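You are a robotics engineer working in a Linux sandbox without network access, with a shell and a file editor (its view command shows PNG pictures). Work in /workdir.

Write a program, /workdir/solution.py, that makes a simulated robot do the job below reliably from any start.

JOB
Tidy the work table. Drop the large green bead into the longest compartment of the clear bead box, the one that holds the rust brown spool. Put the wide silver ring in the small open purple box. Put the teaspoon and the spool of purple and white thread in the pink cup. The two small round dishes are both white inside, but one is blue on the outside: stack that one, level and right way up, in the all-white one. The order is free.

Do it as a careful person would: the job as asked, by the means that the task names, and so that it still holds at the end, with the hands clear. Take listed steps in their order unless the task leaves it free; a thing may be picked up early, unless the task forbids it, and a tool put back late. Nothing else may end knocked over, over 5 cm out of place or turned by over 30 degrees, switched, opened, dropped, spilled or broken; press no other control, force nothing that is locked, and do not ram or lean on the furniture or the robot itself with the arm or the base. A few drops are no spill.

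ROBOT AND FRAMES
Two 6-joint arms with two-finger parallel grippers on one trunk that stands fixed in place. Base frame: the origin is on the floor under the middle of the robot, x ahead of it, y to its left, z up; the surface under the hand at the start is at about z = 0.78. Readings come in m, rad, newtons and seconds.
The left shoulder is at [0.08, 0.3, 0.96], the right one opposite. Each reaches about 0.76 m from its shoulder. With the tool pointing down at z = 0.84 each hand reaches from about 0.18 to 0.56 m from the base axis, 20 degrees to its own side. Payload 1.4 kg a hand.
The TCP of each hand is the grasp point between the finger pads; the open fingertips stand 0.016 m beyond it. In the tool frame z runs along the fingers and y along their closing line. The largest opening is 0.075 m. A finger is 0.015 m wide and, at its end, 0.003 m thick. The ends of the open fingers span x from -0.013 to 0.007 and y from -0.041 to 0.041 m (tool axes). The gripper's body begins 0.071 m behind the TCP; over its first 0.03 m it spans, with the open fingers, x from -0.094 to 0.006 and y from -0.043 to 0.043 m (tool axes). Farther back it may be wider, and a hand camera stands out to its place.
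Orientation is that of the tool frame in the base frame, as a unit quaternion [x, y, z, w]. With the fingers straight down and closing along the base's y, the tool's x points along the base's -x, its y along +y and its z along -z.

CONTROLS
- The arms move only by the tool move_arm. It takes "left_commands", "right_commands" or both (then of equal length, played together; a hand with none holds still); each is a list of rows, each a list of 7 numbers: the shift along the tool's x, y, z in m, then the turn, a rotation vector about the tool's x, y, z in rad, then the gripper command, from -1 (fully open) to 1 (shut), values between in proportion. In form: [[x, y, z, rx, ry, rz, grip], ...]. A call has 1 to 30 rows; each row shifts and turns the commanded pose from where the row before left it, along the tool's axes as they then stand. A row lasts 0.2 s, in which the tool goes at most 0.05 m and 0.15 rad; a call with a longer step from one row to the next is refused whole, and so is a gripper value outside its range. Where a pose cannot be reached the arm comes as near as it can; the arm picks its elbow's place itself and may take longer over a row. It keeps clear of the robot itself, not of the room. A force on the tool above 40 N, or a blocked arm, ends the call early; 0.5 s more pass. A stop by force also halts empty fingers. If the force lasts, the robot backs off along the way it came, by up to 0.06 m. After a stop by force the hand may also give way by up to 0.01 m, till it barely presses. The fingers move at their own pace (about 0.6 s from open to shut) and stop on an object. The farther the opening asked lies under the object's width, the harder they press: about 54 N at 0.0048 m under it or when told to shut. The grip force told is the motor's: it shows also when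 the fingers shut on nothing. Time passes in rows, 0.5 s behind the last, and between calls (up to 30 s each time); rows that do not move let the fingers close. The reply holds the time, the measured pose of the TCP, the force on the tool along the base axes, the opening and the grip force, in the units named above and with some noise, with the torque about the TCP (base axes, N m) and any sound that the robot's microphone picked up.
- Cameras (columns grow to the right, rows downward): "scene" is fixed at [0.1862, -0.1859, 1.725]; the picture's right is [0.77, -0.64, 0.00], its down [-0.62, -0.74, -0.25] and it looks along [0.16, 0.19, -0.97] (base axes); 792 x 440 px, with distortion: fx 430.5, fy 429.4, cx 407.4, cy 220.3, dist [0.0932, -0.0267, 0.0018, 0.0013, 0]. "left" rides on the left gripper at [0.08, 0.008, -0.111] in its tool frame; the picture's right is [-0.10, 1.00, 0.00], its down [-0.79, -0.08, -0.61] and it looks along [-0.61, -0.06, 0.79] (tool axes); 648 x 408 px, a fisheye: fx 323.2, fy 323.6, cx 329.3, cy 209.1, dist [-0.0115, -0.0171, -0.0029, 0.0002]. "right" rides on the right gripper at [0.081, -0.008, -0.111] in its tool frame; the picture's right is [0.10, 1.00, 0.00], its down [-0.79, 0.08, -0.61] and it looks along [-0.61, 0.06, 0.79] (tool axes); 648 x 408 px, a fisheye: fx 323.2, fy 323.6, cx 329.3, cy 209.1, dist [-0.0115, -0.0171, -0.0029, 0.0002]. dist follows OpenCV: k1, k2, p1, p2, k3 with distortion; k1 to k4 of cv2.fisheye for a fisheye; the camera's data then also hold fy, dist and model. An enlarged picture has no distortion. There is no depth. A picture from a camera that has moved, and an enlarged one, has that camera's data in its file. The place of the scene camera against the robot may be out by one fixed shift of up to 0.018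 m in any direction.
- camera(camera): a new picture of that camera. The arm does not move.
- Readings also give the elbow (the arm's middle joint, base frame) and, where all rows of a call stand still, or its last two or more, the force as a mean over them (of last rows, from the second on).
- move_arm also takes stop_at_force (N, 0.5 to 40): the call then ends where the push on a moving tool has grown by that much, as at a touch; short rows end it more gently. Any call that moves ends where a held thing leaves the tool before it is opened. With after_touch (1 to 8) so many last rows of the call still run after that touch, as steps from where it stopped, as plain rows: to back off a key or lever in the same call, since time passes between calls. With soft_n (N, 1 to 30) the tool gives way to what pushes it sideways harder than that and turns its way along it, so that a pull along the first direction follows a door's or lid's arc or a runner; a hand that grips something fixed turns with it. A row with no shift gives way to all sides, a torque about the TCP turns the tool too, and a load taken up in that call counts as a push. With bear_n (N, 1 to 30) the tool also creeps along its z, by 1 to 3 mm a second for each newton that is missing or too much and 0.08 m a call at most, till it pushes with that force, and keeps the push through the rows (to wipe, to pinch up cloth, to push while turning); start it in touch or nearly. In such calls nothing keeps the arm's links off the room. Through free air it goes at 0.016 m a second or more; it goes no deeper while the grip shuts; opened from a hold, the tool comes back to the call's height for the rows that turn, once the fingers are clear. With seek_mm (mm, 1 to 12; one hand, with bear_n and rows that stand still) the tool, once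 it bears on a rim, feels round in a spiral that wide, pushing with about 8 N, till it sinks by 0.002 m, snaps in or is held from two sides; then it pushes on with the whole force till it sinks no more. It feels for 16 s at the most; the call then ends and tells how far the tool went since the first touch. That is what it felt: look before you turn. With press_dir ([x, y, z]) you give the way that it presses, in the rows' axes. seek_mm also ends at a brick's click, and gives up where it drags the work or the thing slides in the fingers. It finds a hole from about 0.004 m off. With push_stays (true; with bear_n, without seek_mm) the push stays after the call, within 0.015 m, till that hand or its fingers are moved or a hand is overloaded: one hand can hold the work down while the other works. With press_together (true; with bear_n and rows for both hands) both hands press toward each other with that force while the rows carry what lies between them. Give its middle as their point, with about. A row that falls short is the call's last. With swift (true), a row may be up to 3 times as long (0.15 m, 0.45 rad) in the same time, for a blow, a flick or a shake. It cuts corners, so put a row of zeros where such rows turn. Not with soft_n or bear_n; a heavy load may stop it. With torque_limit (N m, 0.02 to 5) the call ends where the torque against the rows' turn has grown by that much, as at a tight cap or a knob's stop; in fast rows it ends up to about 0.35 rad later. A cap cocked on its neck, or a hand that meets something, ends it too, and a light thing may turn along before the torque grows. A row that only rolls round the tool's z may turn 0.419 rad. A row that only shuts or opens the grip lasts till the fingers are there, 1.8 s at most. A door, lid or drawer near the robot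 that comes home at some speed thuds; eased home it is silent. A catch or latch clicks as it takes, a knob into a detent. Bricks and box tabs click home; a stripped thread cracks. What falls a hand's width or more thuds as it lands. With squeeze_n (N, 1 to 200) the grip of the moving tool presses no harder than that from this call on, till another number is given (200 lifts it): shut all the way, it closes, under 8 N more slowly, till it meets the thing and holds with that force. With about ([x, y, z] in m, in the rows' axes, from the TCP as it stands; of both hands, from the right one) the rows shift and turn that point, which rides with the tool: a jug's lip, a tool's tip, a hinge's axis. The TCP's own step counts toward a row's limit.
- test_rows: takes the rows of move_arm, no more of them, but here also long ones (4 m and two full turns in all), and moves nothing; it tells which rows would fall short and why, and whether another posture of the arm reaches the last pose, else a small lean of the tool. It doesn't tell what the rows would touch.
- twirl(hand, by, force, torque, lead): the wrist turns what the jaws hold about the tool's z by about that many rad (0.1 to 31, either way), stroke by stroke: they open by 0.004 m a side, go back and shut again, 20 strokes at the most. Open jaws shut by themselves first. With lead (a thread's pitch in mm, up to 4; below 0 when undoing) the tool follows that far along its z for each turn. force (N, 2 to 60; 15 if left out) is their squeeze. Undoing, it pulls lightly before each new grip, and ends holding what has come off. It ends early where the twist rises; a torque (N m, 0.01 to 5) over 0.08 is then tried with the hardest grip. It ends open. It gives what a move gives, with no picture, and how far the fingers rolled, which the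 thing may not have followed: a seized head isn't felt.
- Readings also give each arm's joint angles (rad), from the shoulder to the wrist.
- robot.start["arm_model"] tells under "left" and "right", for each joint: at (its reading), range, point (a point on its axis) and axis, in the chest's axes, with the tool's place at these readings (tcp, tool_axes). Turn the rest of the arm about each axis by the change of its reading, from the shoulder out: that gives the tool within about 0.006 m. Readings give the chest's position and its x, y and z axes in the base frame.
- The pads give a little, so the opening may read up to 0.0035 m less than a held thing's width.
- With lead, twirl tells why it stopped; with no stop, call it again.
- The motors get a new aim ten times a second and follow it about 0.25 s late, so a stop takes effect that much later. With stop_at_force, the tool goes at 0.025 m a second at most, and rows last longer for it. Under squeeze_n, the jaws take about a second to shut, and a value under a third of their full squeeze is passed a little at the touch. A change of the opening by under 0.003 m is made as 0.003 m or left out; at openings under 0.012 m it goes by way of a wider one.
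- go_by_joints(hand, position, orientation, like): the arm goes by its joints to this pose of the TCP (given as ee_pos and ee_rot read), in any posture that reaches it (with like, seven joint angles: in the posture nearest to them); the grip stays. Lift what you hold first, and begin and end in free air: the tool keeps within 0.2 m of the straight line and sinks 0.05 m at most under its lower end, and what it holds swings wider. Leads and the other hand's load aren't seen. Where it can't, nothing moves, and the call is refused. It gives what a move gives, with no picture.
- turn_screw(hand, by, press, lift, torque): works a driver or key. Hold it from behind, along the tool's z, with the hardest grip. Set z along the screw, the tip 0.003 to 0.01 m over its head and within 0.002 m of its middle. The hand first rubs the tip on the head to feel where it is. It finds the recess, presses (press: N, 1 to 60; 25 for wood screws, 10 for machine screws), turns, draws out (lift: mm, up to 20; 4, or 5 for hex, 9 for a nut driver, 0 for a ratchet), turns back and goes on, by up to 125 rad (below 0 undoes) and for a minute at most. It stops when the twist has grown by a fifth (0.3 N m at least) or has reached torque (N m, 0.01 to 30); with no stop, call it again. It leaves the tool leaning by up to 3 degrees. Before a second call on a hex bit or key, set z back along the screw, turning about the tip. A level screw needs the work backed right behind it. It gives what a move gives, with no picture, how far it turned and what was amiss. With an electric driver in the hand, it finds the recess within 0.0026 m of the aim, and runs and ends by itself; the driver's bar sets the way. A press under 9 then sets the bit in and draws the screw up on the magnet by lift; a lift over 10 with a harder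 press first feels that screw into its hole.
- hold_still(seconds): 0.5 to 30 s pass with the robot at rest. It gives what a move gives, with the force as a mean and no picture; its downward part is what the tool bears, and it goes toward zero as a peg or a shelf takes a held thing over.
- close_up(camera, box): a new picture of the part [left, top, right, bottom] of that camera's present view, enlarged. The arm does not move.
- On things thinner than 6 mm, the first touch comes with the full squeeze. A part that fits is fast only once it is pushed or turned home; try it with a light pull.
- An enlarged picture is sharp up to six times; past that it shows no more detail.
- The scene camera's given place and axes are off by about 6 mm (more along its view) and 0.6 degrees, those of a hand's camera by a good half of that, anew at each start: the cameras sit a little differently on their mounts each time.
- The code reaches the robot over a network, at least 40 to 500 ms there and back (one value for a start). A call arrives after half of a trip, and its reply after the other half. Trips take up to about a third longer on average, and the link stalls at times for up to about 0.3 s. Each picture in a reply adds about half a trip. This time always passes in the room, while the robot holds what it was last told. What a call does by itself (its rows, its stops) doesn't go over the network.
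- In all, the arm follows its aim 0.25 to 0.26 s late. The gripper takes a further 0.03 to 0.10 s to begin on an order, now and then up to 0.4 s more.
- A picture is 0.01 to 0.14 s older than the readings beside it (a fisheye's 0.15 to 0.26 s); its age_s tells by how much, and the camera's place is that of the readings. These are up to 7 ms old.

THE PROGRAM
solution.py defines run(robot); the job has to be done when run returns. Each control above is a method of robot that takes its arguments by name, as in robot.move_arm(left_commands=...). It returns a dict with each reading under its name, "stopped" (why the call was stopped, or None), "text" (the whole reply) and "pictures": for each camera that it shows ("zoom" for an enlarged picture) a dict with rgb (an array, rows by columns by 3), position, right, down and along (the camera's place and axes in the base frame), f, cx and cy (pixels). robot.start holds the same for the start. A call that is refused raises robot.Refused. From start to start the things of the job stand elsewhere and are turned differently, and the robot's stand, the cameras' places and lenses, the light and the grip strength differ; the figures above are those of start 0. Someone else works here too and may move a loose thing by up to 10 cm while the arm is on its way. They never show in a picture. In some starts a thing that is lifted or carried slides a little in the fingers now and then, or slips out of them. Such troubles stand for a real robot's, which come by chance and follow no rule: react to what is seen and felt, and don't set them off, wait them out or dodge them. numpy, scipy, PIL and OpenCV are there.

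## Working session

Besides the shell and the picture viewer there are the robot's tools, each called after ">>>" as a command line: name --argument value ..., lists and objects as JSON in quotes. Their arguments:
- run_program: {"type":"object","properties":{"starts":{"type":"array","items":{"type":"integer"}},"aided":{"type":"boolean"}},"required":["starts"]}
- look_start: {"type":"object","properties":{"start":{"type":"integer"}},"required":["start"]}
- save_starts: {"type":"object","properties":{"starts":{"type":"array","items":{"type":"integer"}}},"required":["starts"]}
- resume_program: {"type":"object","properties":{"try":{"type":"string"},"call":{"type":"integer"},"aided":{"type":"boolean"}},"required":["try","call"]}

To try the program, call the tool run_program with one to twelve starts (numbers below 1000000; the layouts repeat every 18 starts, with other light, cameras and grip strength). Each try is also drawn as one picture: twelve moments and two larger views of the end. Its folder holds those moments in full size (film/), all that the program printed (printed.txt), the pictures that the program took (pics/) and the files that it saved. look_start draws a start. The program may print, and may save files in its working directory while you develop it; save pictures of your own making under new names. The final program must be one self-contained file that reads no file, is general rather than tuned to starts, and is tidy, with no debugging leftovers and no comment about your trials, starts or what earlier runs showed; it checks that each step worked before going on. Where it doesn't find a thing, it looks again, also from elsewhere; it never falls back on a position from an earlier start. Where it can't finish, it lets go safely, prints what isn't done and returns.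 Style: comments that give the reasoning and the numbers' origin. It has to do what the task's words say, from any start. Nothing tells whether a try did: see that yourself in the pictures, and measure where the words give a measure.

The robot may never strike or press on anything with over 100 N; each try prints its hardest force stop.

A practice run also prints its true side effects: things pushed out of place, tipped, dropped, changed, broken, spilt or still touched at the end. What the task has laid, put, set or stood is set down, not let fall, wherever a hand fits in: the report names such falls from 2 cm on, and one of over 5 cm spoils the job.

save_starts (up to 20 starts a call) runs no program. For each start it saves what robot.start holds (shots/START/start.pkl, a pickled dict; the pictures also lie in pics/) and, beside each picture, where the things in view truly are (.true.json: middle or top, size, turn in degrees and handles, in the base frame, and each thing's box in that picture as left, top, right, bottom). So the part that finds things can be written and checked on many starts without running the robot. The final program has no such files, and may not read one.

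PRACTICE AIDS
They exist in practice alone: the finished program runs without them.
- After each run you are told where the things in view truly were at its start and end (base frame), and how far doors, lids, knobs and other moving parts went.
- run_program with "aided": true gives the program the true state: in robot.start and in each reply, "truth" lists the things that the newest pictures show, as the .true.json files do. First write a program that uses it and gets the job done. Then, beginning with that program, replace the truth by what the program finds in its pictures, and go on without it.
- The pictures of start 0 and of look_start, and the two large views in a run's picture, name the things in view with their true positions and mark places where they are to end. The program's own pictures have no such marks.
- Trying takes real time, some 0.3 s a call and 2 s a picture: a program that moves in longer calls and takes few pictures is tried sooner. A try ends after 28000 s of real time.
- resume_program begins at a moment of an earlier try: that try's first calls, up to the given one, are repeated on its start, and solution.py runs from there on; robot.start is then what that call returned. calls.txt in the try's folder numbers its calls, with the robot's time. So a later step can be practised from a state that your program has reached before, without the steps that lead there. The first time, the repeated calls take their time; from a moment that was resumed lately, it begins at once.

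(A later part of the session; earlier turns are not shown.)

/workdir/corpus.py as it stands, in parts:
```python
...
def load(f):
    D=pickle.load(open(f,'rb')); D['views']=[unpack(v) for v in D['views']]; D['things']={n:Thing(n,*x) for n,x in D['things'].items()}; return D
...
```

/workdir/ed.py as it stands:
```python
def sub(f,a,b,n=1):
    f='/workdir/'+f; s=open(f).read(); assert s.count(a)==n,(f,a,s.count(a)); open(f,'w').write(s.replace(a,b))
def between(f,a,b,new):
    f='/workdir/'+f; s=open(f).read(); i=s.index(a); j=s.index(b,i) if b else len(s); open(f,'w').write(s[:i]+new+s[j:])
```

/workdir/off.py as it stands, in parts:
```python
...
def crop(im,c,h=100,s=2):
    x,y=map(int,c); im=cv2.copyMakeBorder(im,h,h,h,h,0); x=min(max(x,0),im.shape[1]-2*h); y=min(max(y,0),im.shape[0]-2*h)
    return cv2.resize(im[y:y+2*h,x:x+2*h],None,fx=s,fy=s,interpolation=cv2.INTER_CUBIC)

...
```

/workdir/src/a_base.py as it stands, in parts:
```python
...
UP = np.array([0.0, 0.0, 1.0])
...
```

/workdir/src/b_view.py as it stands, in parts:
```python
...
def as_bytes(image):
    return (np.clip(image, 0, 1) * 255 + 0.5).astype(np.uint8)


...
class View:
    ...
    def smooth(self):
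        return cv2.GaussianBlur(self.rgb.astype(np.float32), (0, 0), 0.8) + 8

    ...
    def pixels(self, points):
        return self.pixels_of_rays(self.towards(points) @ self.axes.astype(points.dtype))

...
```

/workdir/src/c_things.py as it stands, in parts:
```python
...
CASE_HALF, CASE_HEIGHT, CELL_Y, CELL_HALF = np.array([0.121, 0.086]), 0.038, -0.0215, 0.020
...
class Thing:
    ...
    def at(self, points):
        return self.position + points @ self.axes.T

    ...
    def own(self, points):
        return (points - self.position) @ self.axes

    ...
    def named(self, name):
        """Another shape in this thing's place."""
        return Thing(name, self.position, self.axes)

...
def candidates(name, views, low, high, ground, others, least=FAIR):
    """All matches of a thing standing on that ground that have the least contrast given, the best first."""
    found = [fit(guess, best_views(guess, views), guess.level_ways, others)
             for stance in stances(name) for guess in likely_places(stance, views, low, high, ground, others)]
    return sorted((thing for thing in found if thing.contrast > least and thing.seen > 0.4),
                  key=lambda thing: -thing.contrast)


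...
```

View /tmp/s1.png

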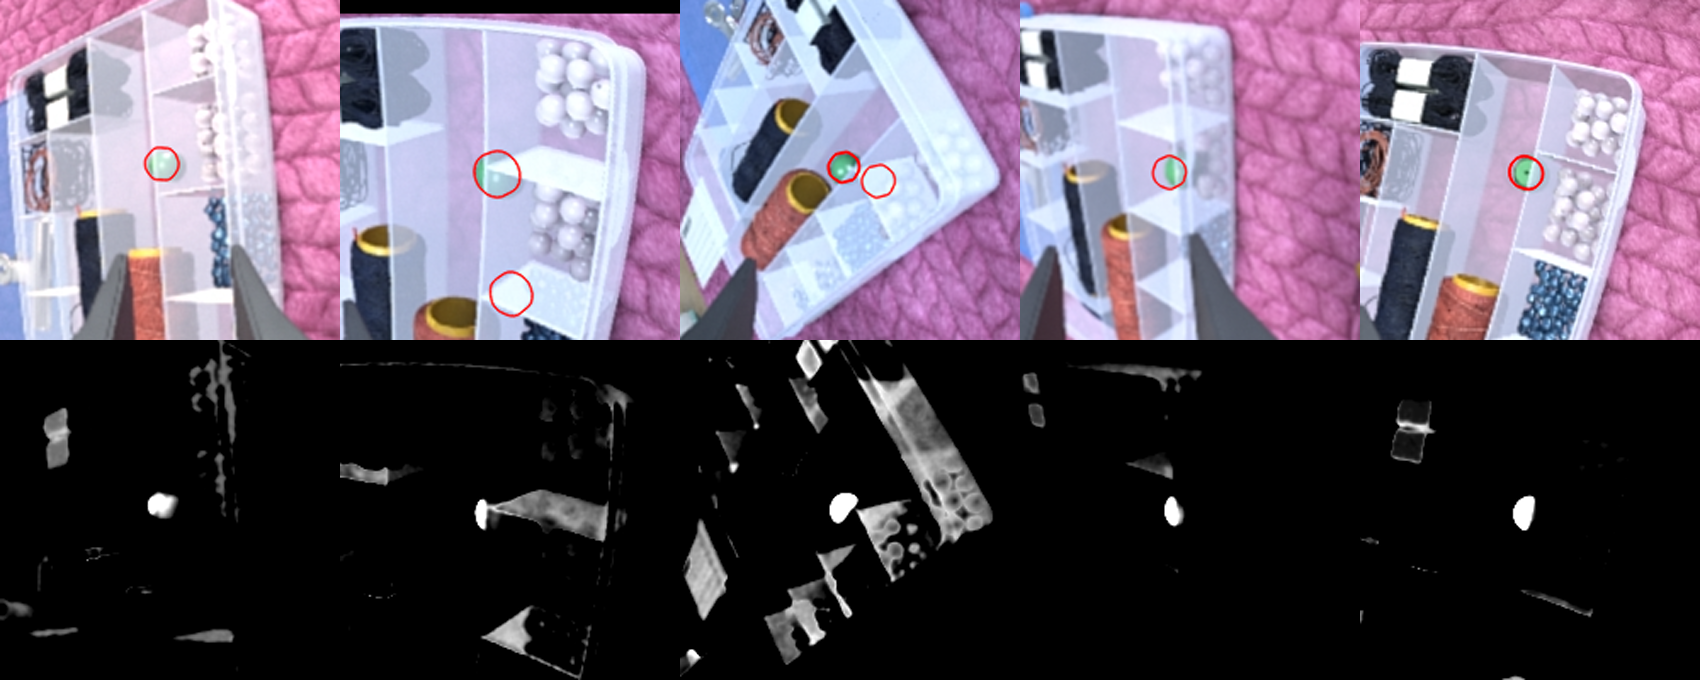

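```bash
cd /workdir && python3 - <<'E'
from ed import *
between('src/e_jobs.py','''        """The frosted walls hide it from some sides''','''class RingJob''','''        """The walls hide it from some sides, so each view is tried by itself. Against the near wall it shows
        only through that, with a contrast of 0.2 to 0.3; but nothing else in there is green."""
        case = bench.things[self.goal]
        floor = case.at(np.array([0, CELL_Y, 0.002]))
        half = np.abs(case.axes[:2, :2]) @ [CASE_HALF[0], CELL_HALF]
        low, high = floor[:2] - half, floor[:2] + half
        for view in views:
            for thing in candidates("pale bead", [view], low, high, lambda points: floor[2], [], 0.15):
                x, y, _ = case.own(thing.middle)
                if abs(y - CELL_Y) < CELL_HALF - 0.005 and abs(x) < CASE_HALF[0]:
                    return thing.named(self.name)
        return None


''')
E
cat > t55.py <<'E'
from corpus import *
def odd(v,k=31,s=0.3):
    logs=np.log(v.smooth()); b=np.clip((logs-2)*70,0,255).astype(np.uint8)
    d=(b.astype(np.float32)-cv2.medianBlur(b,k))/70
    light=d.mean(2); tint=d[...,::2]-d[...,1:2]
    return np.hypot(light/s,np.linalg.norm(tint,axis=2)/0.15)
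ims=[]
for f in sorted(glob.glob('/tmp/corp/spoon_*')):
    D=load(f); cup=D['things']['cup']; row=[]
    print(f,len(D['views']),(pos(D['truth']['spoon'])-cup.position).round(3))
    for v in D['views'][-3:]:
        c=v.pixels(cup.position+.1*UP)
        row+=[crop(bgr(v),c,120,.62),crop(cv2.cvtColor(as_bytes(odd(v)*v.clear),cv2.COLOR_GRAY2BGR),c,120,.62)]
    while len(row)<6: row.append(0*row[0])
    ims.append(np.hstack(row))
cv2.imwrite('/tmp/s1.png',np.hstack([np.vstack(ims[:6]),np.vstack(ims[6:12])]))
E
python3 t55.py
```

```text
/tmp/corp/spoon_009_start0_2.pkl 2 [ 0.009 -0.007  0.095]
/tmp/corp/spoon_010_start16_2.pkl 3 [-0.009  0.021  0.074]
/tmp/corp/spoon_010_start2_2.pkl 3 [-0.006  0.048  0.063]
/tmp/corp/spoon_010_start7_0.pkl 3 [-0.007 -0.044  0.009]
/tmp/corp/spoon_013_start16_2.pkl 4 [ 0.031 -0.015  0.072]
/tmp/corp/spoon_013_start16_3.pkl 3 [ 0.031 -0.014  0.072]
/tmp/corp/spoon_031_start109_2.pkl 4 [0.001 0.031 0.073]
/tmp/corp/spoon_035_start218_2.pkl 3 [-0.005 -0.033  0.072]
/tmp/corp/spoon_038_start313_0.pkl 3 [-0.009  0.022  0.073]
/tmp/corp/spoon_038_start314_0.pkl 3 [-0.015 -0.011  0.073]
/tmp/corp/spoon_038_start314_1.pkl 3 [-0.016 -0.011  0.073]
/tmp/corp/spoon_038_start314_2.pkl 3 [-0.015 -0.011  0.073]
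```

View /tmp/s1.png

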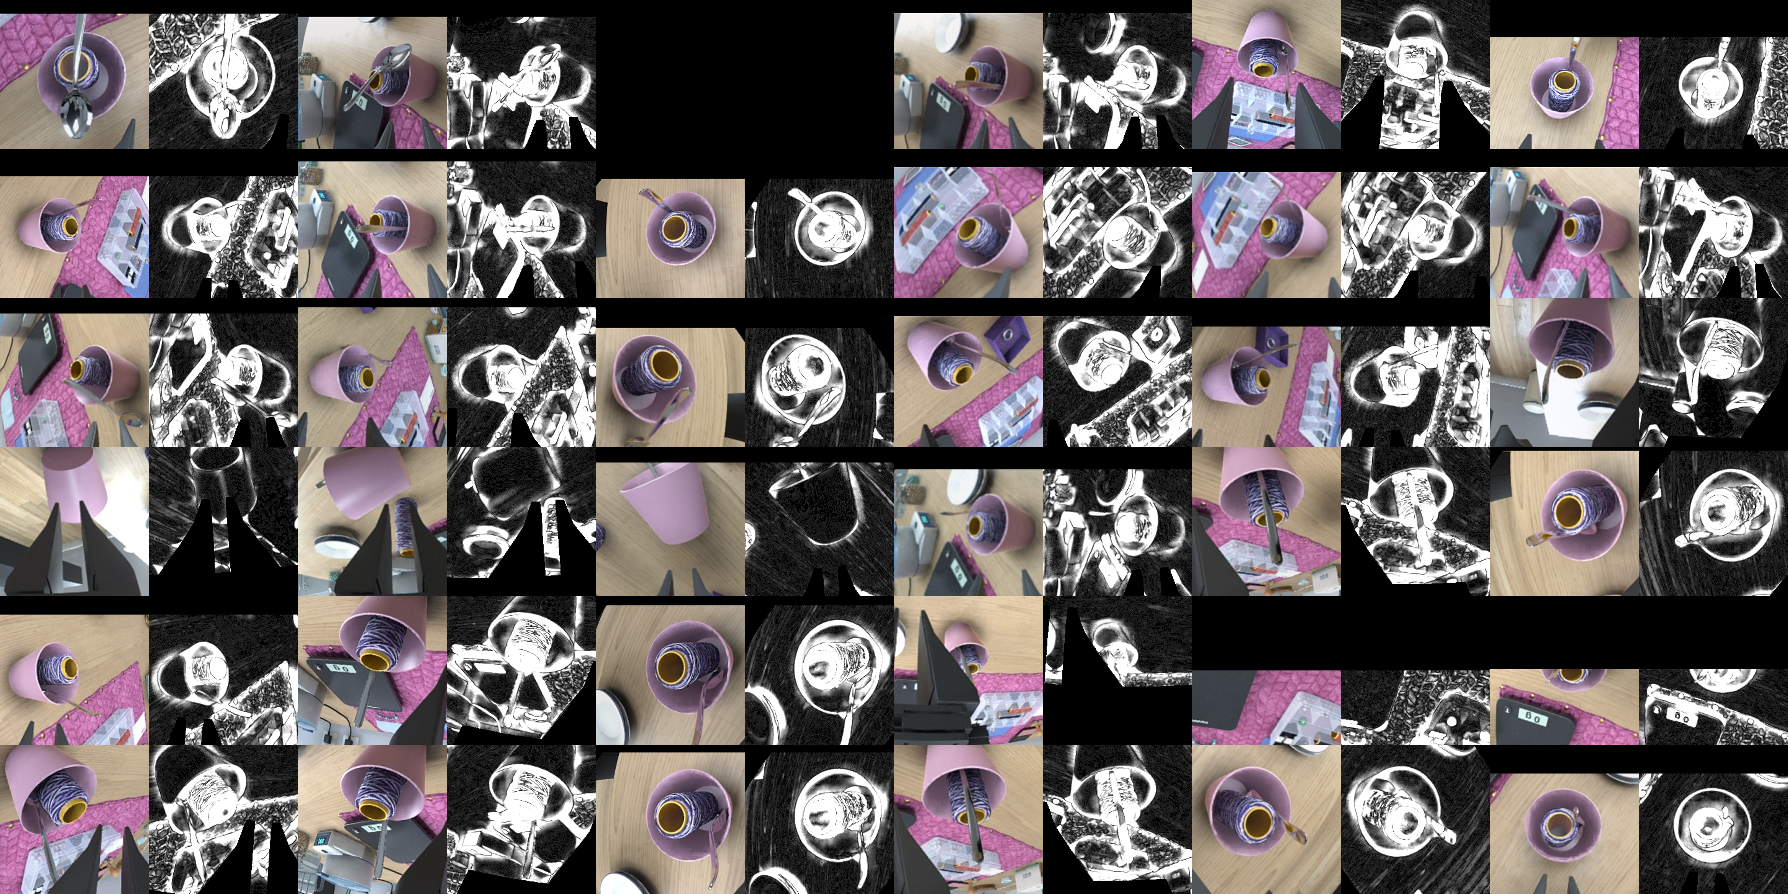

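```bash
cd /workdir; ls; cmp solution.py clean_037.py && echo same; wc -l src/*.py; cat build.sh
```

```text
__pycache__
after_wrap.py
bb_test.py
before_wrap.py
build.sh
calfit.py
clean_032.py
clean_037.py
common.py
corpus.py
dev
e1.py
e2.py
ed.py
fake.py
fric.py
fric2.py
hold2.py
hold3.py
hold4.py
hold_test.py
jl.py
lg.py
mem.py
mont.py
off.py
pics
plan_test.py
pnp.py
reach_test.py
reg.py
runs
self1.py
self2.py
sheet.py
shots
show.py
slides.py
solution.py
spoonstat.py
src
src_bak_018
src_bak_025
src_bak_028
src_bak_031
src_bak_032
src_bak_036
src_bak_037
src_v1
src_v2
start0
t1.py
t10.py
t11.py
t12.py
t13.py
t14.py
t15.py
t16.py
t17.py
t18.py
t19.py
t2.py
t20.py
t21.py
t22.py
t23.py
t24.py
t25.py
t26.py
t27.py
t28.py
t3.py
t30.py
t31.py
t32.py
t33.py
t34.py
t35.py
t36.py
t37.py
t38.py
t39.py
t4.py
t40.py
t41.py
t42.py
t43.py
t44.py
t45.py
t46.py
t47.py
t48.py
t48a.txt
t48b.txt
t49.py
t5.py
t50.py
t51.py
t52.py
t53.py
t54.py
t55.py
t6.py
t7.py
t8.py
t9.py
t_box.py
t_dish.py
tv.sh
unused.py
v
wrap_ed.py
same
   357 src/a_base.py
   361 src/b_view.py
   357 src/c_things.py
   403 src/d_bench.py
   457 src/e_jobs.py
   247 src/f_work.py
    84 src/k0.py
  2266 total
#!/bin/bash
# usage: build.sh [dev tail]   -> solution.py
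cd /workdir
cat src/a_base.py src/b_view.py $(ls src/[c-j]_*.py 2>/dev/null) > solution.py
if [ -n "$1" ]; then cat dev/log.py "$@" >> solution.py; fi
python3 -m py_compile solution.py && wc -l solution.py
```

```bash
cd /workdir; cat src/a_base.py
```

```text
"""Tidy the bead table with two arms and their hand cameras.

The arms' readings are off by several degrees, so the program first looks at the
table from a number of postures and works out the joints' true zeros from the
grain of the wood. The same pictures show where the things stand. Each thing is
then looked at again from close by before it is taken, and so is its goal before
it is let go; what has moved or slipped meanwhile is found and taken anew.

Lengths are in metres, angles in radians, places in the base frame. A pose is a
pair (TCP, tool axes as columns). Sizes of things were measured in pictures.
"""
import contextlib
import itertools

import cv2
import numpy as np
from scipy.ndimage import distance_transform_edt, map_coordinates
from scipy.optimize import least_squares, minimize
from scipy.spatial import ConvexHull
from scipy.spatial.distance import cdist
from scipy.spatial.transform import Rotation

TABLE = 0.78                        # the table top, as the task gives it
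MAT = TABLE + 0.004                 # the top of the knitted mat on it
UP = np.array([0.0, 0.0, 1.0])
DOWN_AXES = np.diag([-1.0, 1.0, -1.0])   # fingers down, camera toward the robot
FULL_OPENING = 0.075
TIP = 0.016                         # the fingertips stand this far beyond the TCP
rad = np.radians


class Setback(Exception):
    """A step did not work out; it is begun again after a fresh look."""


MISHAPS = (Setback, ValueError, cv2.error)      # the last two: a fit that breaks down on an odd picture


# ------------------------------------------------------------------ geometry

def unit(v):
    return v / np.linalg.norm(v, axis=-1, keepdims=True)


def wrap(angle):
    return (angle + np.pi) % (2 * np.pi) - np.pi


def turn(vector):
    return Rotation.from_rotvec(vector).as_matrix()


def turn_between(a, b):
    """Rotation vector, in the base frame, that takes the axes a to the axes b."""
    return Rotation.from_matrix(b @ np.swapaxes(a, -1, -2)).as_rotvec()


def heading_of(v):
    return np.arctan2(v[..., 1], v[..., 0])


def level(heading):
    """The level unit vector with this heading."""
    return np.stack([np.cos(heading), np.sin(heading), np.zeros_like(heading)], -1)


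def tool_axes(heading, tilt=0.0, roll=0.0):
    """Fingers leaning by tilt from straight down toward heading. With no roll they
    close level and the camera is on the side away from heading: low for a tilt
    above zero, high for one below."""
    angles = np.stack(np.broadcast_arrays(heading, -np.asarray(tilt), -np.asarray(roll)), -1)
    return Rotation.from_euler("ZYZ", angles).as_matrix() @ DOWN_AXES


def apply(axes, v):
    return np.einsum("...ij,...j->...i", axes, v)


def grid(*ranges):
    """Every combination of the given values, one array for each range."""
    return [g.ravel() for g in np.meshgrid(*ranges, indexing="ij")]


class Kinematics:
    """One arm in closed form: a turn about the vertical, three parallel pitch
    joints, then yaw and roll about one point. Works on whole arrays of postures."""

    JOINTS = [0, 1, 3, 4, 5, 6]     # the third of the seven readings is no joint

    def __init__(self, model, chest, sign):
        points = np.array(model["point"])[self.JOINTS] + chest
        at = np.array(model["at"])[self.JOINTS]
        roll_axis = unit(np.array(model["axis"][6]))
        base, shoulder, elbow, wrist, yaw_point, roll_point = points
        hub = roll_point + roll_axis * ((yaw_point - roll_point) @ roll_axis)
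        self.sign = sign            # the right arm (-1) mirrors the left (+1)
        self.limits = np.array(model["range"])[self.JOINTS]
        self.base = np.array([base[0], base[1], shoulder[2]])
        self.neck, self.upper, self.fore, self.link = (
            np.linalg.norm(b - a) for a, b in
            ((self.base, shoulder), (shoulder, elbow), (elbow, wrist), (wrist, hub)))
        self.bend = at[1] + at[2] - np.arccos((wrist - elbow)[2] / self.fore)
        self.hub_to_tcp = np.array(model["tool_axes"]) @ (model["tcp"] + chest - hub)
        self.shift = np.zeros(3)    # where the whole arm truly stands, less where it is said to

    def chain(self, q):
        """Elbow, wrist, the hub of yaw and roll, TCP and tool axes at the angles q."""
        q = np.moveaxis(q, -1, 0)
        azimuth, pitch = -self.sign * q[0], q[1] + q[2] + q[3]
        out = level(azimuth)

        def limb(length, angle):
            return length * (np.sin(angle)[..., None] * out + np.cos(angle)[..., None] * UP)

        elbow = self.base + self.shift + self.neck * out + limb(self.upper, q[1])
        wrist = elbow + limb(self.fore, q[1] + q[2] - self.bend)
        hub = wrist + limb(self.link, pitch)
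        hand = np.stack([pitch - np.pi, self.sign * (q[4] - np.pi / 2), self.sign * q[5]], -1)
        axes = turn(azimuth[..., None] * UP) @ Rotation.from_euler("YXZ", hand).as_matrix() @ DOWN_AXES
        return elbow, wrist, hub, hub + axes @ self.hub_to_tcp, axes

    def pose(self, q):
        return self.chain(q)[3:]

    def solve(self, tcp, axes):
        """The angles for a pose, elbow up; NaN where it is out of reach."""
        hub = tcp - axes @ self.hub_to_tcp - self.base - self.shift
        azimuth = heading_of(hub)
        m = turn(-azimuth[..., None] * UP) @ axes @ DOWN_AXES
        pitch = np.arctan2(m[..., 0, 2], m[..., 2, 2]) + np.pi
        yaw = -np.arcsin(np.clip(m[..., 1, 2], -1, 1))
        roll = np.arctan2(m[..., 1, 0], m[..., 1, 1])
        out = np.hypot(hub[..., 0], hub[..., 1]) - self.neck - self.link * np.sin(pitch)
        up = hub[..., 2] - self.link * np.cos(pitch)
        cos = (out ** 2 + up ** 2 - self.upper ** 2 - self.fore ** 2) / (2 * self.upper * self.fore)
        fold = np.where(np.abs(cos) < 1, np.arccos(np.clip(cos, -1, 1)), np.nan)
        lift = np.arctan2(out, up) - np.arctan2(self.fore * np.sin(fold), self.upper + self.fore * cos)
        elbow = fold + self.bend
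        return np.stack([-self.sign * azimuth, lift, elbow, wrap(pitch - lift - elbow),
                         np.pi / 2 + self.sign * yaw, self.sign * roll], -1)

    def slack(self, q):
        """How far the nearest joint is from its end. An elbow 0.35 rad from straight counts
        as one, since the hand is slow to settle there and lies far from where it is read."""
        room = np.minimum(q - self.limits[:, 0], self.limits[:, 1] - q).min(-1)
        return np.nan_to_num(np.minimum(room, (q[..., 2] - self.bend - 0.35) / 2), nan=-1.0)


# A finger in tool axes, as sections (z, least x, thickness): its edge on the
# camera's side runs straight at x = FINGER_FRONT, the other slants at 45 degrees.
FINGER = np.array([[TIP, -0.006, 0.003], [-0.013, -0.033, 0.007],
                   [-0.035, -0.053, 0.015], [-0.060, -0.097, 0.025]])
FINGER_FRONT = 0.006
# The rest of the hand as balls (x, y, z, radius): the rail, the motor, the camera.
HAND_BALLS = np.array(
    [[x, y, -0.076, 0.016] for x in (-0.082, -0.057, -0.033, -0.008) for y in (-0.03, 0.0, 0.03)]
    + [[-0.044, 0.0, z, 0.032] for z in (-0.105, -0.135)]
    + [[-0.084, 0.0, -0.1, 0.016], [0.02, 0.0, -0.122, 0.012], [0.05, 0.0, -0.122, 0.012],
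       [0.087, 0.0, -0.12, 0.026]])


def finger_points(opening, side, depths):
    """Points round one finger's sections at these depths (tool axes)."""
    back = np.interp(-depths, -FINGER[:, 0], FINGER[:, 1])
    thick = np.interp(-depths, -FINGER[:, 0], FINGER[:, 2])
    return np.concatenate([
        np.stack([back + (FINGER_FRONT - back) * a, side * (opening / 2 + thick * b), depths], -1)
        for a in (0.0, 0.33, 0.67, 1.0) for b in (0.0, 1.0)])


def finger_slices(opening):
    depths = np.linspace(TIP, -0.062, 9)
    return [finger_points(opening, side, depths[k:k + 2]) for side in (-1, 1) for k in range(8)]


# ------------------------------------------------------------------ moving

# How far each joint trails its command while it turns, measured on slow moves; the
# shoulder's figure is for each metre of reach, since its friction grows with its load.
TRAILING = np.array([0.0035, 0.029, 0.006, 0.006, 0.0055, 0.005])
STILL = np.zeros(6)


class Arm:
    """One arm. Poses given to it and read from it are true ones: the readings
    with the joints' zero errors taken out."""

    def __init__(self, robot, name, readings):
        self.robot, self.name, self.readings = robot, name, readings
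        self.sign = 1 if name == "left" else -1
        self.kin = Kinematics(robot.start["arm_model"][name],
                              np.array(robot.start["chest position"]), self.sign)
        self.offsets = np.zeros(6)  # true angles less read angles, on the whole
        self.play = np.zeros(6)     # what bending and backlash add to that just now
        self.grain = None           # the map of the table that tells the play
        self.mount = np.zeros(6)    # the camera's turn and shift on its mount, tool axes
        self.wood = None            # the table's colour in this hand's camera
        self.aim = self.read_angles  # where the joints are meant to be, as read
        self.sag = np.zeros(6)      # by how much the command has to lead them, friction apart
        self.command = self.aim     # the angles of the pose that was last commanded
        self.asked_opening = FULL_OPENING
        self.held = None            # the thing in the fingers, posed in tool axes
        self.taken_at = None        # the pose in which it was taken, and how it was held then
        self.way_back = []          # while the hand is down among things: the TCPs it came by
        self.ahead = []             # the postures that it is about to go through
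        self.shunned = []           # postures that have not served, each with what its like costs from now on

    @property
    def zeros(self):
        return self.offsets + self.play

    @property
    def read_angles(self):
        return np.array(self.readings[self.name + "_joint angles"])[Kinematics.JOINTS]

    @property
    def angles(self):
        return self.read_angles + self.zeros

    @property
    def intended(self):
        return self.aim + self.zeros

    @property
    def pose(self):
        return self.kin.pose(self.angles)

    @property
    def miss(self):
        """From the TCP to where it is meant to be."""
        return self.kin.pose(self.intended)[0] - self.pose[0]

    @property
    def held_up(self):
        """Whether it misses by more than friction leaves once that has been made good."""
        return np.linalg.norm(self.miss) > 0.007

    @property
    def opening(self):
        return self.readings[self.name + "_opening"]

    def carried(self):
        return self.held.out_of(*self.pose)

    def slack(self, q):
        return np.minimum(self.kin.slack(q), self.kin.slack(q - self.zeros))

    def dislike(self, postures):
        return sum(np.where(np.abs(postures - posture).max(-1) < 0.2, cost, 0) for posture, cost in self.shunned)

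    def rows(self, tcps, axes):
        """Rows that lead the commanded pose through these poses."""
        tcp, tool = self.kin.pose(self.command)
        tcps, axes = np.vstack([tcp, tcps]), np.concatenate([tool[None], axes])
        return (np.stack([np.diff(tcps, axis=0), turn_between(axes[:-1], axes[1:])], 1) @ axes[:-1]).reshape(-1, 6)

    def commands(self, rows):
        grip = float(np.clip(1 - 2 * self.asked_opening / FULL_OPENING, -1, 1))
        return {self.name + "_commands": [[*map(float, row), grip] for row in rows]}

    def allows(self, postures):
        """Whether the robot would go through these true postures; it has its own idea of keeping clear of itself."""
        rows = self.rows(*self.kin.pose(postures - self.zeros + self.sag))
        try:
            return "fall short" not in self.robot.test_rows(**self.commands(rows))["text"]
        except self.robot.Refused:
            return False

    def send(self, rows, **options):
        """Play rows; a stop or a row that falls short is a setback."""
        for first in range(0, len(rows), 30):
            try:
                reply = self.robot.move_arm(**self.commands(rows[first:first + 30]), **options)
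            except self.robot.Refused as refusal:
                raise Setback(f"the {self.name} arm refused a move: {refusal}") from None
            self.readings.update(reply)
            if reply["stopped"] or "out of reach" in reply["text"]:
                self.aim = self.command = self.read_angles      # the robot goes on from where the arm is
                raise Setback(f"the {self.name} arm was stopped: {reply['stopped'] or 'out of reach'}")

    def follow(self, path, speed=0.2, push=0.03):
        """Go through a row of true postures. The command leads each joint by its sag, and by
        its friction the way it has to turn. What is then missing is added to the sag, but
        push at most, since each millimetre of it presses a newton on anything in the way."""
        path = path - self.zeros
        last_leg = path[-1] - (self.read_angles if len(path) < 12 else path[-10])
        friction = TRAILING * [1, np.hypot(*(self.kin.pose(path[-1])[0] - self.kin.base)[:2]), 1, 1, 1, 1]
        trail = friction * np.clip(last_leg / 0.004, -1, 1)
        commanded = np.vstack([self.command, path + self.sag + trail])
        self.send([*self.rows(*paced(*self.kin.pose(commanded), speed)), STILL])    # the still row lets the arm arrive
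        self.aim, self.command = path[-1], commanded[-1]
        missing = self.aim - self.read_angles
        # A joint that was not asked to turn tells of its sag only if friction cannot explain the miss.
        unexplained = missing + trail - np.clip(missing + trail, -friction, friction)
        change = 0.8 * np.where(np.abs(last_leg) > 0.004, missing, unexplained)
        size = np.linalg.norm(self.kin.pose(self.aim + change)[0] - self.kin.pose(self.aim)[0])
        self.sag = self.sag + change * min(1, push / (size + 1e-9))

    def slide(self, tcp, axes=None, speed=0.06, push=0.008):
        """Go straight to a nearby pose."""
        start, start_axes = self.kin.pose(self.intended)
        swing = np.zeros(3) if axes is None else turn_between(start_axes, axes)
        count = int(max(np.linalg.norm(tcp - start) / 0.01, np.linalg.norm(swing) / 0.05)) + 2
        part = np.linspace(0, 1, count)[:, None]
        path = self.kin.solve(start + part * (tcp - start), turn(part * swing) @ start_axes)
        if self.slack(path[1:]).min() < min(-0.03, self.slack(self.intended)):
            raise Setback(f"the {self.name} arm cannot reach along its way")
        self.follow(path, speed, push)

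    def advance(self, tcp, axes, speed=0.05):
        """Go on to a pose down among the things. Friction leaves the TCP up to a centimetre off, which
        is made good; False if it stays off, since then something is in the way."""
        self.way_back.append(self.kin.pose(self.intended)[0])
        self.slide(tcp, axes, speed, 0.004)
        for close_enough in (0.002, 0.002, 0.004):
            if close_enough < np.linalg.norm(self.miss) < 0.012:
                self.follow(self.intended[None], push=0.003)
        return not self.held_up

    def come_out(self):
        while self.way_back:
            self.slide(self.way_back[-1])
            self.way_back.pop()

    def set_opening(self, opening, squeeze=200):
        self.asked_opening = opening
        self.send([STILL], squeeze_n=squeeze)

    def look(self):
        """A picture, placed by the table's grain. If that is not found in it, the hand may not have been at rest."""
        for pause in ([], [STILL] * 4):
            self.send(pause)
            view = View(self, self.robot.camera(camera=self.name)["pictures"][self.name])
            if self.grain is None or self.grain.locate(view):
                break
        self.play = view.play
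        return view


def paced(tcps, axes, speed):
    """One pose for each row of a move at about speed (m/s) from the first of these poses through the rest."""
    shifts, turns = np.diff(tcps, axis=0), turn_between(axes[:-1], axes[1:])
    # A row lasts 0.2 s and may turn by 0.15 rad; slow moves turn slowly too.
    cost = np.maximum(np.linalg.norm(shifts, axis=1) / (0.2 * speed), np.linalg.norm(turns, axis=1) / min(0.14, speed))
    marks = np.concatenate([[0], np.cumsum(cost + 1e-9)])
    steps = np.ones(int(np.ceil(marks[-1])) + (marks[-1] > 2))
    if marks[-1] > 2:               # half steps at both ends keep the soft arm from swinging
        steps[[0, -1]] = 0.5
    at = np.interp(np.cumsum(steps) / steps.sum() * marks[-1], marks, np.arange(len(marks)))
    k = np.minimum(at.astype(int), len(shifts) - 1)
    return tcps[k] + (at - k)[:, None] * shifts[k], turn((at - k)[:, None] * turns[k]) @ axes[k]


def joint_path(start, end):
    return np.linspace(start, end, int(np.abs(end - start).max() / 0.03) + 2)
```

```bash
cd /workdir; cat src/b_view.py
```

```text
# ------------------------------------------------------------------ seeing

# Tints of the things, as View.tint_and_light gives them; several where shade changes them.
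TINTS = {
    "wood": [(0.0, 0.0)], "grey": [(-0.13, 0.18)], "green": [(-0.62, -0.15), (-0.45, -0.08)],
    "pink": [(0.12, 0.31), (0.21, 0.24)], "mat": [(0.40, 0.53)], "rust": [(0.44, 0.11), (0.55, 0.0)],
    "purple": [(0.06, 0.66), (0.16, 0.87), (0.16, 0.60)], "thread": [(-0.08, 0.42), (-0.07, 0.54)],
    "navy": [(-0.5, 0.58), (-0.35, 0.45)], "yellow": [(0.1, -0.4), (0.25, -0.6)]}


def as_bytes(image):
    return (np.clip(image, 0, 1) * 255 + 0.5).astype(np.uint8)


def widened(mask, pixels):
    return cv2.dilate(mask, np.ones((2 * pixels + 1, 2 * pixels + 1), np.uint8))


def above_surround(image, clear):
    steps = np.clip(image * clear * 100 + 128, 0, 255).astype(np.uint8)
    return image - (cv2.medianBlur(steps, 81).astype(np.float32) - 127.5) / 100


def camera_pose(arm, angles, seat_position, seat_axes):
    """True place and axes (right, down, along as columns) of a hand's camera, and of its tool."""
    tcp, tool = arm.kin.pose(angles + arm.offsets)
    return tcp + apply(tool, seat_position + arm.mount[3:]), tool @ turn(arm.mount[:3]) @ seat_axes, tcp, tool


class View:
    """One picture of a hand's fisheye camera, with the place it was taken from."""

    def __init__(self, arm, picture):
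        self.arm, self.rgb = arm, picture["rgb"]
        self.focal = np.float32([picture["f"], picture["fy"]])
        self.middle = np.float32([picture["cx"], picture["cy"]])
        self.lens = np.float32([*picture["dist"][::-1], 1.0])
        self.angles, self.opening = arm.read_angles, arm.opening
        tcp, tool = arm.kin.pose(self.angles)
        self.seat = ((picture["position"] - tcp + arm.kin.shift) @ tool,
                     tool.T @ np.array([picture["right"], picture["down"], picture["along"]]).T)
        # What bending and backlash add in this picture: till the grain tells, as much as earlier on the same way in.
        self.play = arm.play if arm.way_back else np.zeros(6)
        self.place()
        smooth = self.smooth()
        hue, saturation, value = cv2.split(cv2.cvtColor(smooth, cv2.COLOR_RGB2HSV))
        wood = self.clear & (hue > 20) & (hue < 55) & (saturation > 0.1) & (saturation < 0.4) & (value > 70)
        if wood.sum() > 4000 or arm.wood is None:
            arm.wood = np.median(smooth[wood if wood.any() else self.clear], 0)
        self.wood = arm.wood
        self.classes = {}           # for each colour a picture of bytes, to spare memory

    def smooth(self):
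        return cv2.GaussianBlur(self.rgb.astype(np.float32), (0, 0), 0.8) + 8

    def tint_and_light(self):
        """Each pixel's tint (log red and log blue over green) and log brightness, with
        the wood as zero: that takes out the camera's cast and exposure."""
        logs = np.log(self.smooth() / self.wood)
        return logs[..., ::2] - logs[..., 1:2], logs.mean(2)

    def colour(self, name):
        """For each pixel how surely it is of this colour, from 0 to 1."""
        if name not in self.classes:
            self.classes = {**self.classify(), **self.classes}
        return self.classes[name] / np.float32(255)

    def classify(self):
        tint, light = self.tint_and_light()
        weights = {key: sum(np.exp(-((tint - np.float32(one)) ** 2).sum(2) / (2 * 0.07 ** 2)) for one in tints)
                   for key, tints in TINTS.items()}
        total = sum(weights.values()) + 1e-12
        share = {key: weight / total for key, weight in weights.items()}
        grey, lit = share.pop("grey"), np.clip((light + 0.75) / 0.3, 0, 1)
        # Bare metal has no colour of its own; it is paler or brighter than what lies round it.
        paler = tint @ np.float32([-0.58, 0.81])
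        shine = above_surround(paler, self.clear) / 0.2 + np.maximum(above_surround(light, self.clear), 0) / 0.6
        # On purple or on the mat, all that is grey stands out.
        ground = share["purple"] + share["mat"]
        shine = np.maximum(shine, ground - above_surround(ground, self.clear))
        share.update(white=grey * lit, black=(grey + share["navy"]) * (1 - lit),
                     silver=np.clip(shine, 0, 1) * (grey + share["wood"]),
                     spool=share.pop("thread") + share["yellow"],       # its core is yellow
                     # Through a frosted wall the bead is a mere 0.04 to 0.1 greener than grey.
                     greenish=((TINTS["grey"][0] - tint).min(2) - 0.01) / 0.04)
        # Through the clear box shows whatever it holds; dark and blue lie both in it and beside it.
        share["clear"] = 1 - share["mat"] - share["wood"] - np.maximum(share["navy"], share["black"]) / 2
        return {key: as_bytes(image) for key, image in share.items()}

    def take_changes_for(self, colour, earlier):
        """Let this colour be whatever differs from all these earlier views from the same stand.
        Shadows change the light alone, and over wide patches."""
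        tint, light = self.tint_and_light()
        change = np.min([np.hypot(np.linalg.norm(tint - old_tint, axis=2) / 0.12,
                                  above_surround(light - old_light, self.clear) / 0.2)
                         for old_tint, old_light in map(View.tint_and_light, earlier)], 0)
        self.classes[colour] = as_bytes(change - 0.15)

    def place(self):
        """Work out the true poses by what is known of the arm's errors now."""
        self.position, self.axes, self.tcp, self.tool = camera_pose(self.arm, self.angles + self.play, *self.seat)
        self.clear = self.clear_of_hand()

    def towards(self, points):
        return points - self.position.astype(points.dtype)      # large grids stay in single precision

    def pixels(self, points):
        return self.pixels_of_rays(self.towards(points) @ self.axes.astype(points.dtype))

    def pixels_of_rays(self, rays):
        side = np.hypot(rays[..., 0], rays[..., 1]) + 1e-9
        angle = np.minimum(np.arctan2(side, rays[..., 2]), 1.5)
        scale = angle * np.polyval(self.lens, angle ** 2) / side
        return self.middle + self.focal * rays[..., :2] * scale[..., None]

    def from_tool(self, points):
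        return self.tcp + points @ self.tool.T

    def clear_of_hand(self):
        """The pixels that show neither the hand itself nor the lens's black corners."""
        rows, columns = self.rgb.shape[:2]
        clear = np.zeros((rows, columns), np.uint8)
        cv2.circle(clear, tuple(map(int, self.middle)), int(self.focal[0]) - 3, 1, -1)
        body = [np.stack(grid([-0.097, 0.008], [y, y + 0.025], [-0.055, -0.08, -0.1, -0.15]), -1)
                for y in np.arange(-0.075, 0.07, 0.025)]
        return clear.astype(bool) & ~self.covered([self.from_tool(part) for part in finger_slices(self.opening) + body])

    def covered(self, parts):
        """The pixels that show these convex parts, and three more all round."""
        mask = np.zeros(self.rgb.shape[:2], np.uint8)
        for part in parts:
            cv2.fillConvexPoly(mask, cv2.convexHull(self.pixels(part).astype(np.int32)), 1)
        return widened(mask, 3) > 0

    def telling(self, others):
        """How much each pixel tells: nothing where it shows the hand or one of these known things."""
        weight = self.clear.astype(np.float32)
        for other in others:
            for colour in other.shape.layers:
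                weight *= 1 - other.silhouette(self, colour) * self.colour(colour)
        return weight

    def sample(self, image, points):
        """The values of an image of this view where these points (a 2-D array of them) show."""
        return cv2.remap(image, self.pixels(points).astype(np.float32), None, cv2.INTER_LINEAR)

    def sharpness(self, points):
        """About how many pixels show a square millimetre of a level surface at these points."""
        rays = self.towards(points)
        return -rays[..., 2] / np.linalg.norm(rays, axis=-1) ** 3 * (self.focal[0] / 1000) ** 2

    def sees(self, points):
        return self.sample(self.clear.astype(np.float32), points) > 0.99


def meet_plane(origin, rays, height):
    return origin + rays * ((height - origin[..., 2]) / np.minimum(rays[..., 2], -0.05))[..., None]


def plane_points(low, high, step, height):
    """A level grid of points; its first index runs along x, its second along y."""
    x, y = np.meshgrid(*[np.arange(low[k], high[k], step).astype(np.float32) for k in (0, 1)], indexing="ij")
    return np.stack([x, y, np.full_like(x, height)], -1)


def overhead(views, colour, points, others):
    """The views' mean for a colour at these points; a sharper view counts more."""
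    total, shares = 0, 0.5
    for view in views:
        share = view.sample(view.telling(others), points) * view.sharpness(points)
        total, shares = total + view.sample(view.colour(colour), points) * share, shares + share
    return (total / shares).astype(np.float32)


# ------------------------------------------------------------------ calibrating

REACH_LOW, REACH_HIGH = (0.15, -0.6), (0.9, 0.6)    # the part of the table within reach


def fingertip_pixels(views):
    """Where the two open fingertips show. They stay put and dark in all pictures
    of a hand while what lies behind them changes."""
    view = views[0]
    image = np.percentile([v.rgb.max(2) for v in views], 70, axis=0).astype(np.float32)
    tips = []
    for expected in view.pixels(view.from_tool(TIP_MARKS)):
        # The mount's error of some 3 mm moves a tip by up to 25 pixels.
        corner = np.round(expected).astype(int) - 30
        patch = cv2.resize(image[corner[1]:corner[1] + 70, corner[0]:corner[0] + 60], None,
                           fx=4, fy=4, interpolation=cv2.INTER_CUBIC)
        dark = patch < (np.median(patch[:30]) + np.percentile(patch[-30:], 10)) / 2
        _, labels, stats, _ = cv2.connectedComponentsWithStats(dark.astype(np.uint8))
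        rows, columns = np.nonzero(labels == 1 + np.argmax(stats[1:, cv2.CC_STAT_AREA]))
        end = rows < rows.min() + 10
        tips.append(corner + (np.array([columns[end].mean(), rows.min() - 0.5]) - 1.5) / 4)
    return np.array(tips)


# The corners of the open fingertips that stand highest in the picture.
TIP_MARKS = np.array([[FINGER_FRONT, y, TIP] for y in (-0.0392, 0.0392)])


def grain_map(view, points, lowest):
    """The table's fine pattern as seen from above, evened in contrast, and where it is
    in sight from an elevation of lowest or more."""
    grey = view.sample(np.log(view.rgb.mean(2, dtype=np.float32) + 10), points)
    fine = cv2.GaussianBlur(grey, (0, 0), 0.8) - cv2.GaussianBlur(grey, (0, 0), 5)
    fine /= np.sqrt(cv2.GaussianBlur(fine ** 2, (0, 0), 8) + 1e-5)
    return fine, view.sees(points) & (-unit(view.towards(points))[..., 2] > np.sin(lowest))


def fills(mask, half):
    """Where a patch of this half size lies wholly within a mask."""
    return cv2.erode(mask.astype(np.uint8), np.ones((2 * half, 2 * half), np.uint8)) > 0


def patch_spots(usable, spacing, edge):
    spots = np.zeros_like(usable)
    spots[edge:-edge:spacing, edge:-edge:spacing] = True
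    return np.argwhere(spots & usable)


def patch_shift(first, second, i, j, half, room):
    """By how many cells the patch of one grain map at (i, j) lies off in another; None if it is not found."""
    edge = half + room
    fit = cv2.matchTemplate(second[i - edge:i + edge, j - edge:j + edge],
                            first[i - half:i + half, j - half:j + half], cv2.TM_CCOEFF_NORMED)
    _, best, _, (column, row) = cv2.minMaxLoc(fit)
    if best < 0.55 or not (0 < row < 2 * room and 0 < column < 2 * room):
        return None
    return np.array([row - room + peak_offset(fit[row - 1:row + 2, column]),
                     column - room + peak_offset(fit[row, column - 1:column + 2]), 0])


def peak_offset(three):
    return 0.5 * (three[0] - three[2]) / min(three[0] - 2 * three[1] + three[2], -1e-6)


def softened(gaps):
    """Gaps, in units of their noise, so weighed that wrong matches count little.
    Neighbouring patches overlap, so each counts half."""
    size = (gaps ** 2).sum(1, keepdims=True) + 1e-9
    return (0.5 * gaps * np.sqrt(np.log1p(size) / size)).ravel()


def match_grain(views, step, search):
    """Find the same patches of table in pairs of views. Returns for each match the
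    two views' numbers, the two rays, and whether the patch is of the knitted mat."""
    def mapped(view):   # its grain, where a patch is wholly in sight, and where that is of wood and of the mat
        fine, seen = grain_map(view, points, rad(32))
        return as_bytes(fine / 8 + 0.5), fills(seen, half), *(
            cv2.blur(view.sample(view.colour(colour), points), (2 * half, 2 * half)) > 0.8
            for colour in ("wood", "mat"))

    points = plane_points(REACH_LOW, REACH_HIGH, step, TABLE)
    half, room = int(0.021 / step), int(search / step)
    grain, whole, wood, mat = zip(*map(mapped, views))
    matches = []
    for a, b in itertools.combinations(range(len(views)), 2):
        both = patch_spots(whole[a] & whole[b] & (wood[a] | mat[a]), half, half + room)
        for i, j in both[::len(both) // 40 + 1]:
            shift = patch_shift(grain[a], grain[b], i, j, half, room)
            if shift is not None:
                matches.append([a, b, *unit((points[i, j] - views[a].position) @ views[a].axes),
                                *unit((points[i, j] + step * shift - views[b].position) @ views[b].axes), mat[a][i, j]])
    return np.array(matches).reshape(-1, 9)


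def calibrate(arms, views):
    """Fit the arms' errors so that all views agree on the table's pattern and the
    fingertips show where they are. Returns the number of matches that then agree."""
    own = [[k for k, view in enumerate(views) if view.arm is arm] for arm in arms]
    tips = [fingertip_pixels([views[k] for k in ks]) for ks in own]
    angles = np.array([view.angles for view in views])
    seats = [np.array([view.seat[k] for view in views]) for k in (0, 1)]
    told = [arm.kin.pose(angles[ks])[0].mean(0) for arm, ks in zip(arms, own)]
    # Expected sizes of the unknowns, from the task's figures: per arm six zeros, the
    # mount's turn and shift and the arm's shift; the mat's thickness; per view the joints' play.
    spread = np.concatenate([np.tile([0.05] * 6 + [0.006] * 3 + [0.004] * 3 + [0.02] * 3, 2), [0.004],
                             np.tile([0.002, 0.002, 0.002, 0.005, 0.005, 0.005], len(views))])

    def adopt(x):
        x = np.append(x, np.zeros(len(spread) - len(x))) * spread
        for arm, errors in zip(arms, x[:30].reshape(2, 15)):
            arm.offsets, arm.mount, arm.kin.shift = errors[:6], errors[6:12], errors[12:]
        return x[30], x[31:].reshape(-1, 6)

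    def misfit(x, matches, noise):
        mat, play = adopt(x)
        position, axes, others = np.zeros((len(views), 3)), np.zeros((len(views), 3, 3)), [x]
        for arm, ks, seen, middle in zip(arms, own, tips, told):
            position[ks], axes[ks], tcp, tool = camera_pose(arm, angles[ks] + play[ks], seats[0][ks], seats[1][ks])
            marks = (tcp[:, None] + TIP_MARKS @ np.swapaxes(tool, 1, 2) - position[ks, None]) @ axes[ks]
            others.append((views[ks[0]].pixels_of_rays(marks.mean(0)) - seen).ravel() / 0.3)
            others.append((tcp.mean(0) - middle) / 0.008)   # on the whole the TCP is read about right
        a, b = matches[:, :2].astype(int).T
        height = TABLE + mat * matches[:, 8]
        gap = (meet_plane(position[a], apply(axes[a], matches[:, 2:5]), height)
               - meet_plane(position[b], apply(axes[b], matches[:, 5:8]), height))[:, :2] / noise
        return np.concatenate([softened(gap), *others])

    # From coarse to fine; the joints' play is let in only at the last stage.
    x = np.zeros(31)
    for step, search, noises in ((0.002, 0.05, (0.015, 0.004)), (0.002, 0.02, (0.002,)), (0.001, 0.005, (0.0007,))):
        matches = match_grain(views, step, search)
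        if step < 0.002:
            x = np.append(x, np.zeros(6 * len(views)))
        for noise in noises:
            x = least_squares(misfit, x, args=(matches, noise), max_nfev=12, ftol=1e-4).x
        for view, play in zip(views, adopt(x)[1]):
            view.play = play
            view.place()
    gaps = np.linalg.norm(misfit(x, matches, 0.0007)[:2 * len(matches)].reshape(-1, 2), axis=1)
    return int((gaps < 0.5).sum())


class Grain:
    """A map of the pattern of wood and mat, a millimetre a cell, made from calibrated views.
    It tells later views where they truly are: sag changes with the posture, by up to 5 mm."""

    def __init__(self, views, mat):
        self.points = plane_points(REACH_LOW, REACH_HIGH, 0.001, TABLE)
        self.on_mat = mat.beside(self.points) < 0
        self.points[self.on_mat, 2] = MAT
        total, weights = np.zeros((2, *self.points.shape[:2]), np.float32)
        for view in views:
            fine, usable = self.seen_in(view)
            weight = cv2.blur(fills(usable, 5).astype(np.float32), (9, 9)) * view.sharpness(self.points) ** 2
            total += fine * weight
            weights += weight
        self.pattern, self.known = total / (weights + 1e-3), weights > 0.01

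    def seen_in(self, view):
        fine, seen = grain_map(view, self.points, rad(22))
        wood, mat = (view.sample(view.colour(colour), self.points) for colour in ("wood", "mat"))
        return fine, seen & (np.where(self.on_mat, mat, wood) > 0.5)

    def locate(self, view):
        """Fit the joints' play in this view. False if too little of the pattern shows in it."""
        def gaps(x):
            position, axes, _, _ = camera_pose(view.arm, view.angles + spread * x, *view.seat)
            return (meet_plane(position, rays @ axes.T, targets[:, 2]) - targets)[:, :2]

        half, spread, x = 14, 0.008, np.zeros(6)
        for room, noises in ((16, (0.004, 0.0015)), (4, (0.0007,))):
            fine, usable = self.seen_in(view)
            spots = patch_spots(fills(usable & self.known, half - 4), 10, half + room)
            found = [(self.points[i, j], shift) for i, j in spots[::len(spots) // 400 + 1]
                     if (shift := patch_shift(fine, self.pattern, i, j, half, room)) is not None]
            if len(found) < 15:
                return False
            seen, shifts = np.swapaxes(found, 0, 1)
            rays, targets = unit((seen - view.position) @ view.axes), seen + 0.001 * shifts
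            for noise in noises:
                x = least_squares(lambda x: np.append(softened(gaps(x) / noise), x), x, max_nfev=15).x
            # Most matches must agree, on a play that joints can have.
            if np.median(np.linalg.norm(gaps(x), axis=1)) > 0.002 or np.abs(x).max() > 4:
                return False
            view.play = spread * x
            view.place()
        return True
```

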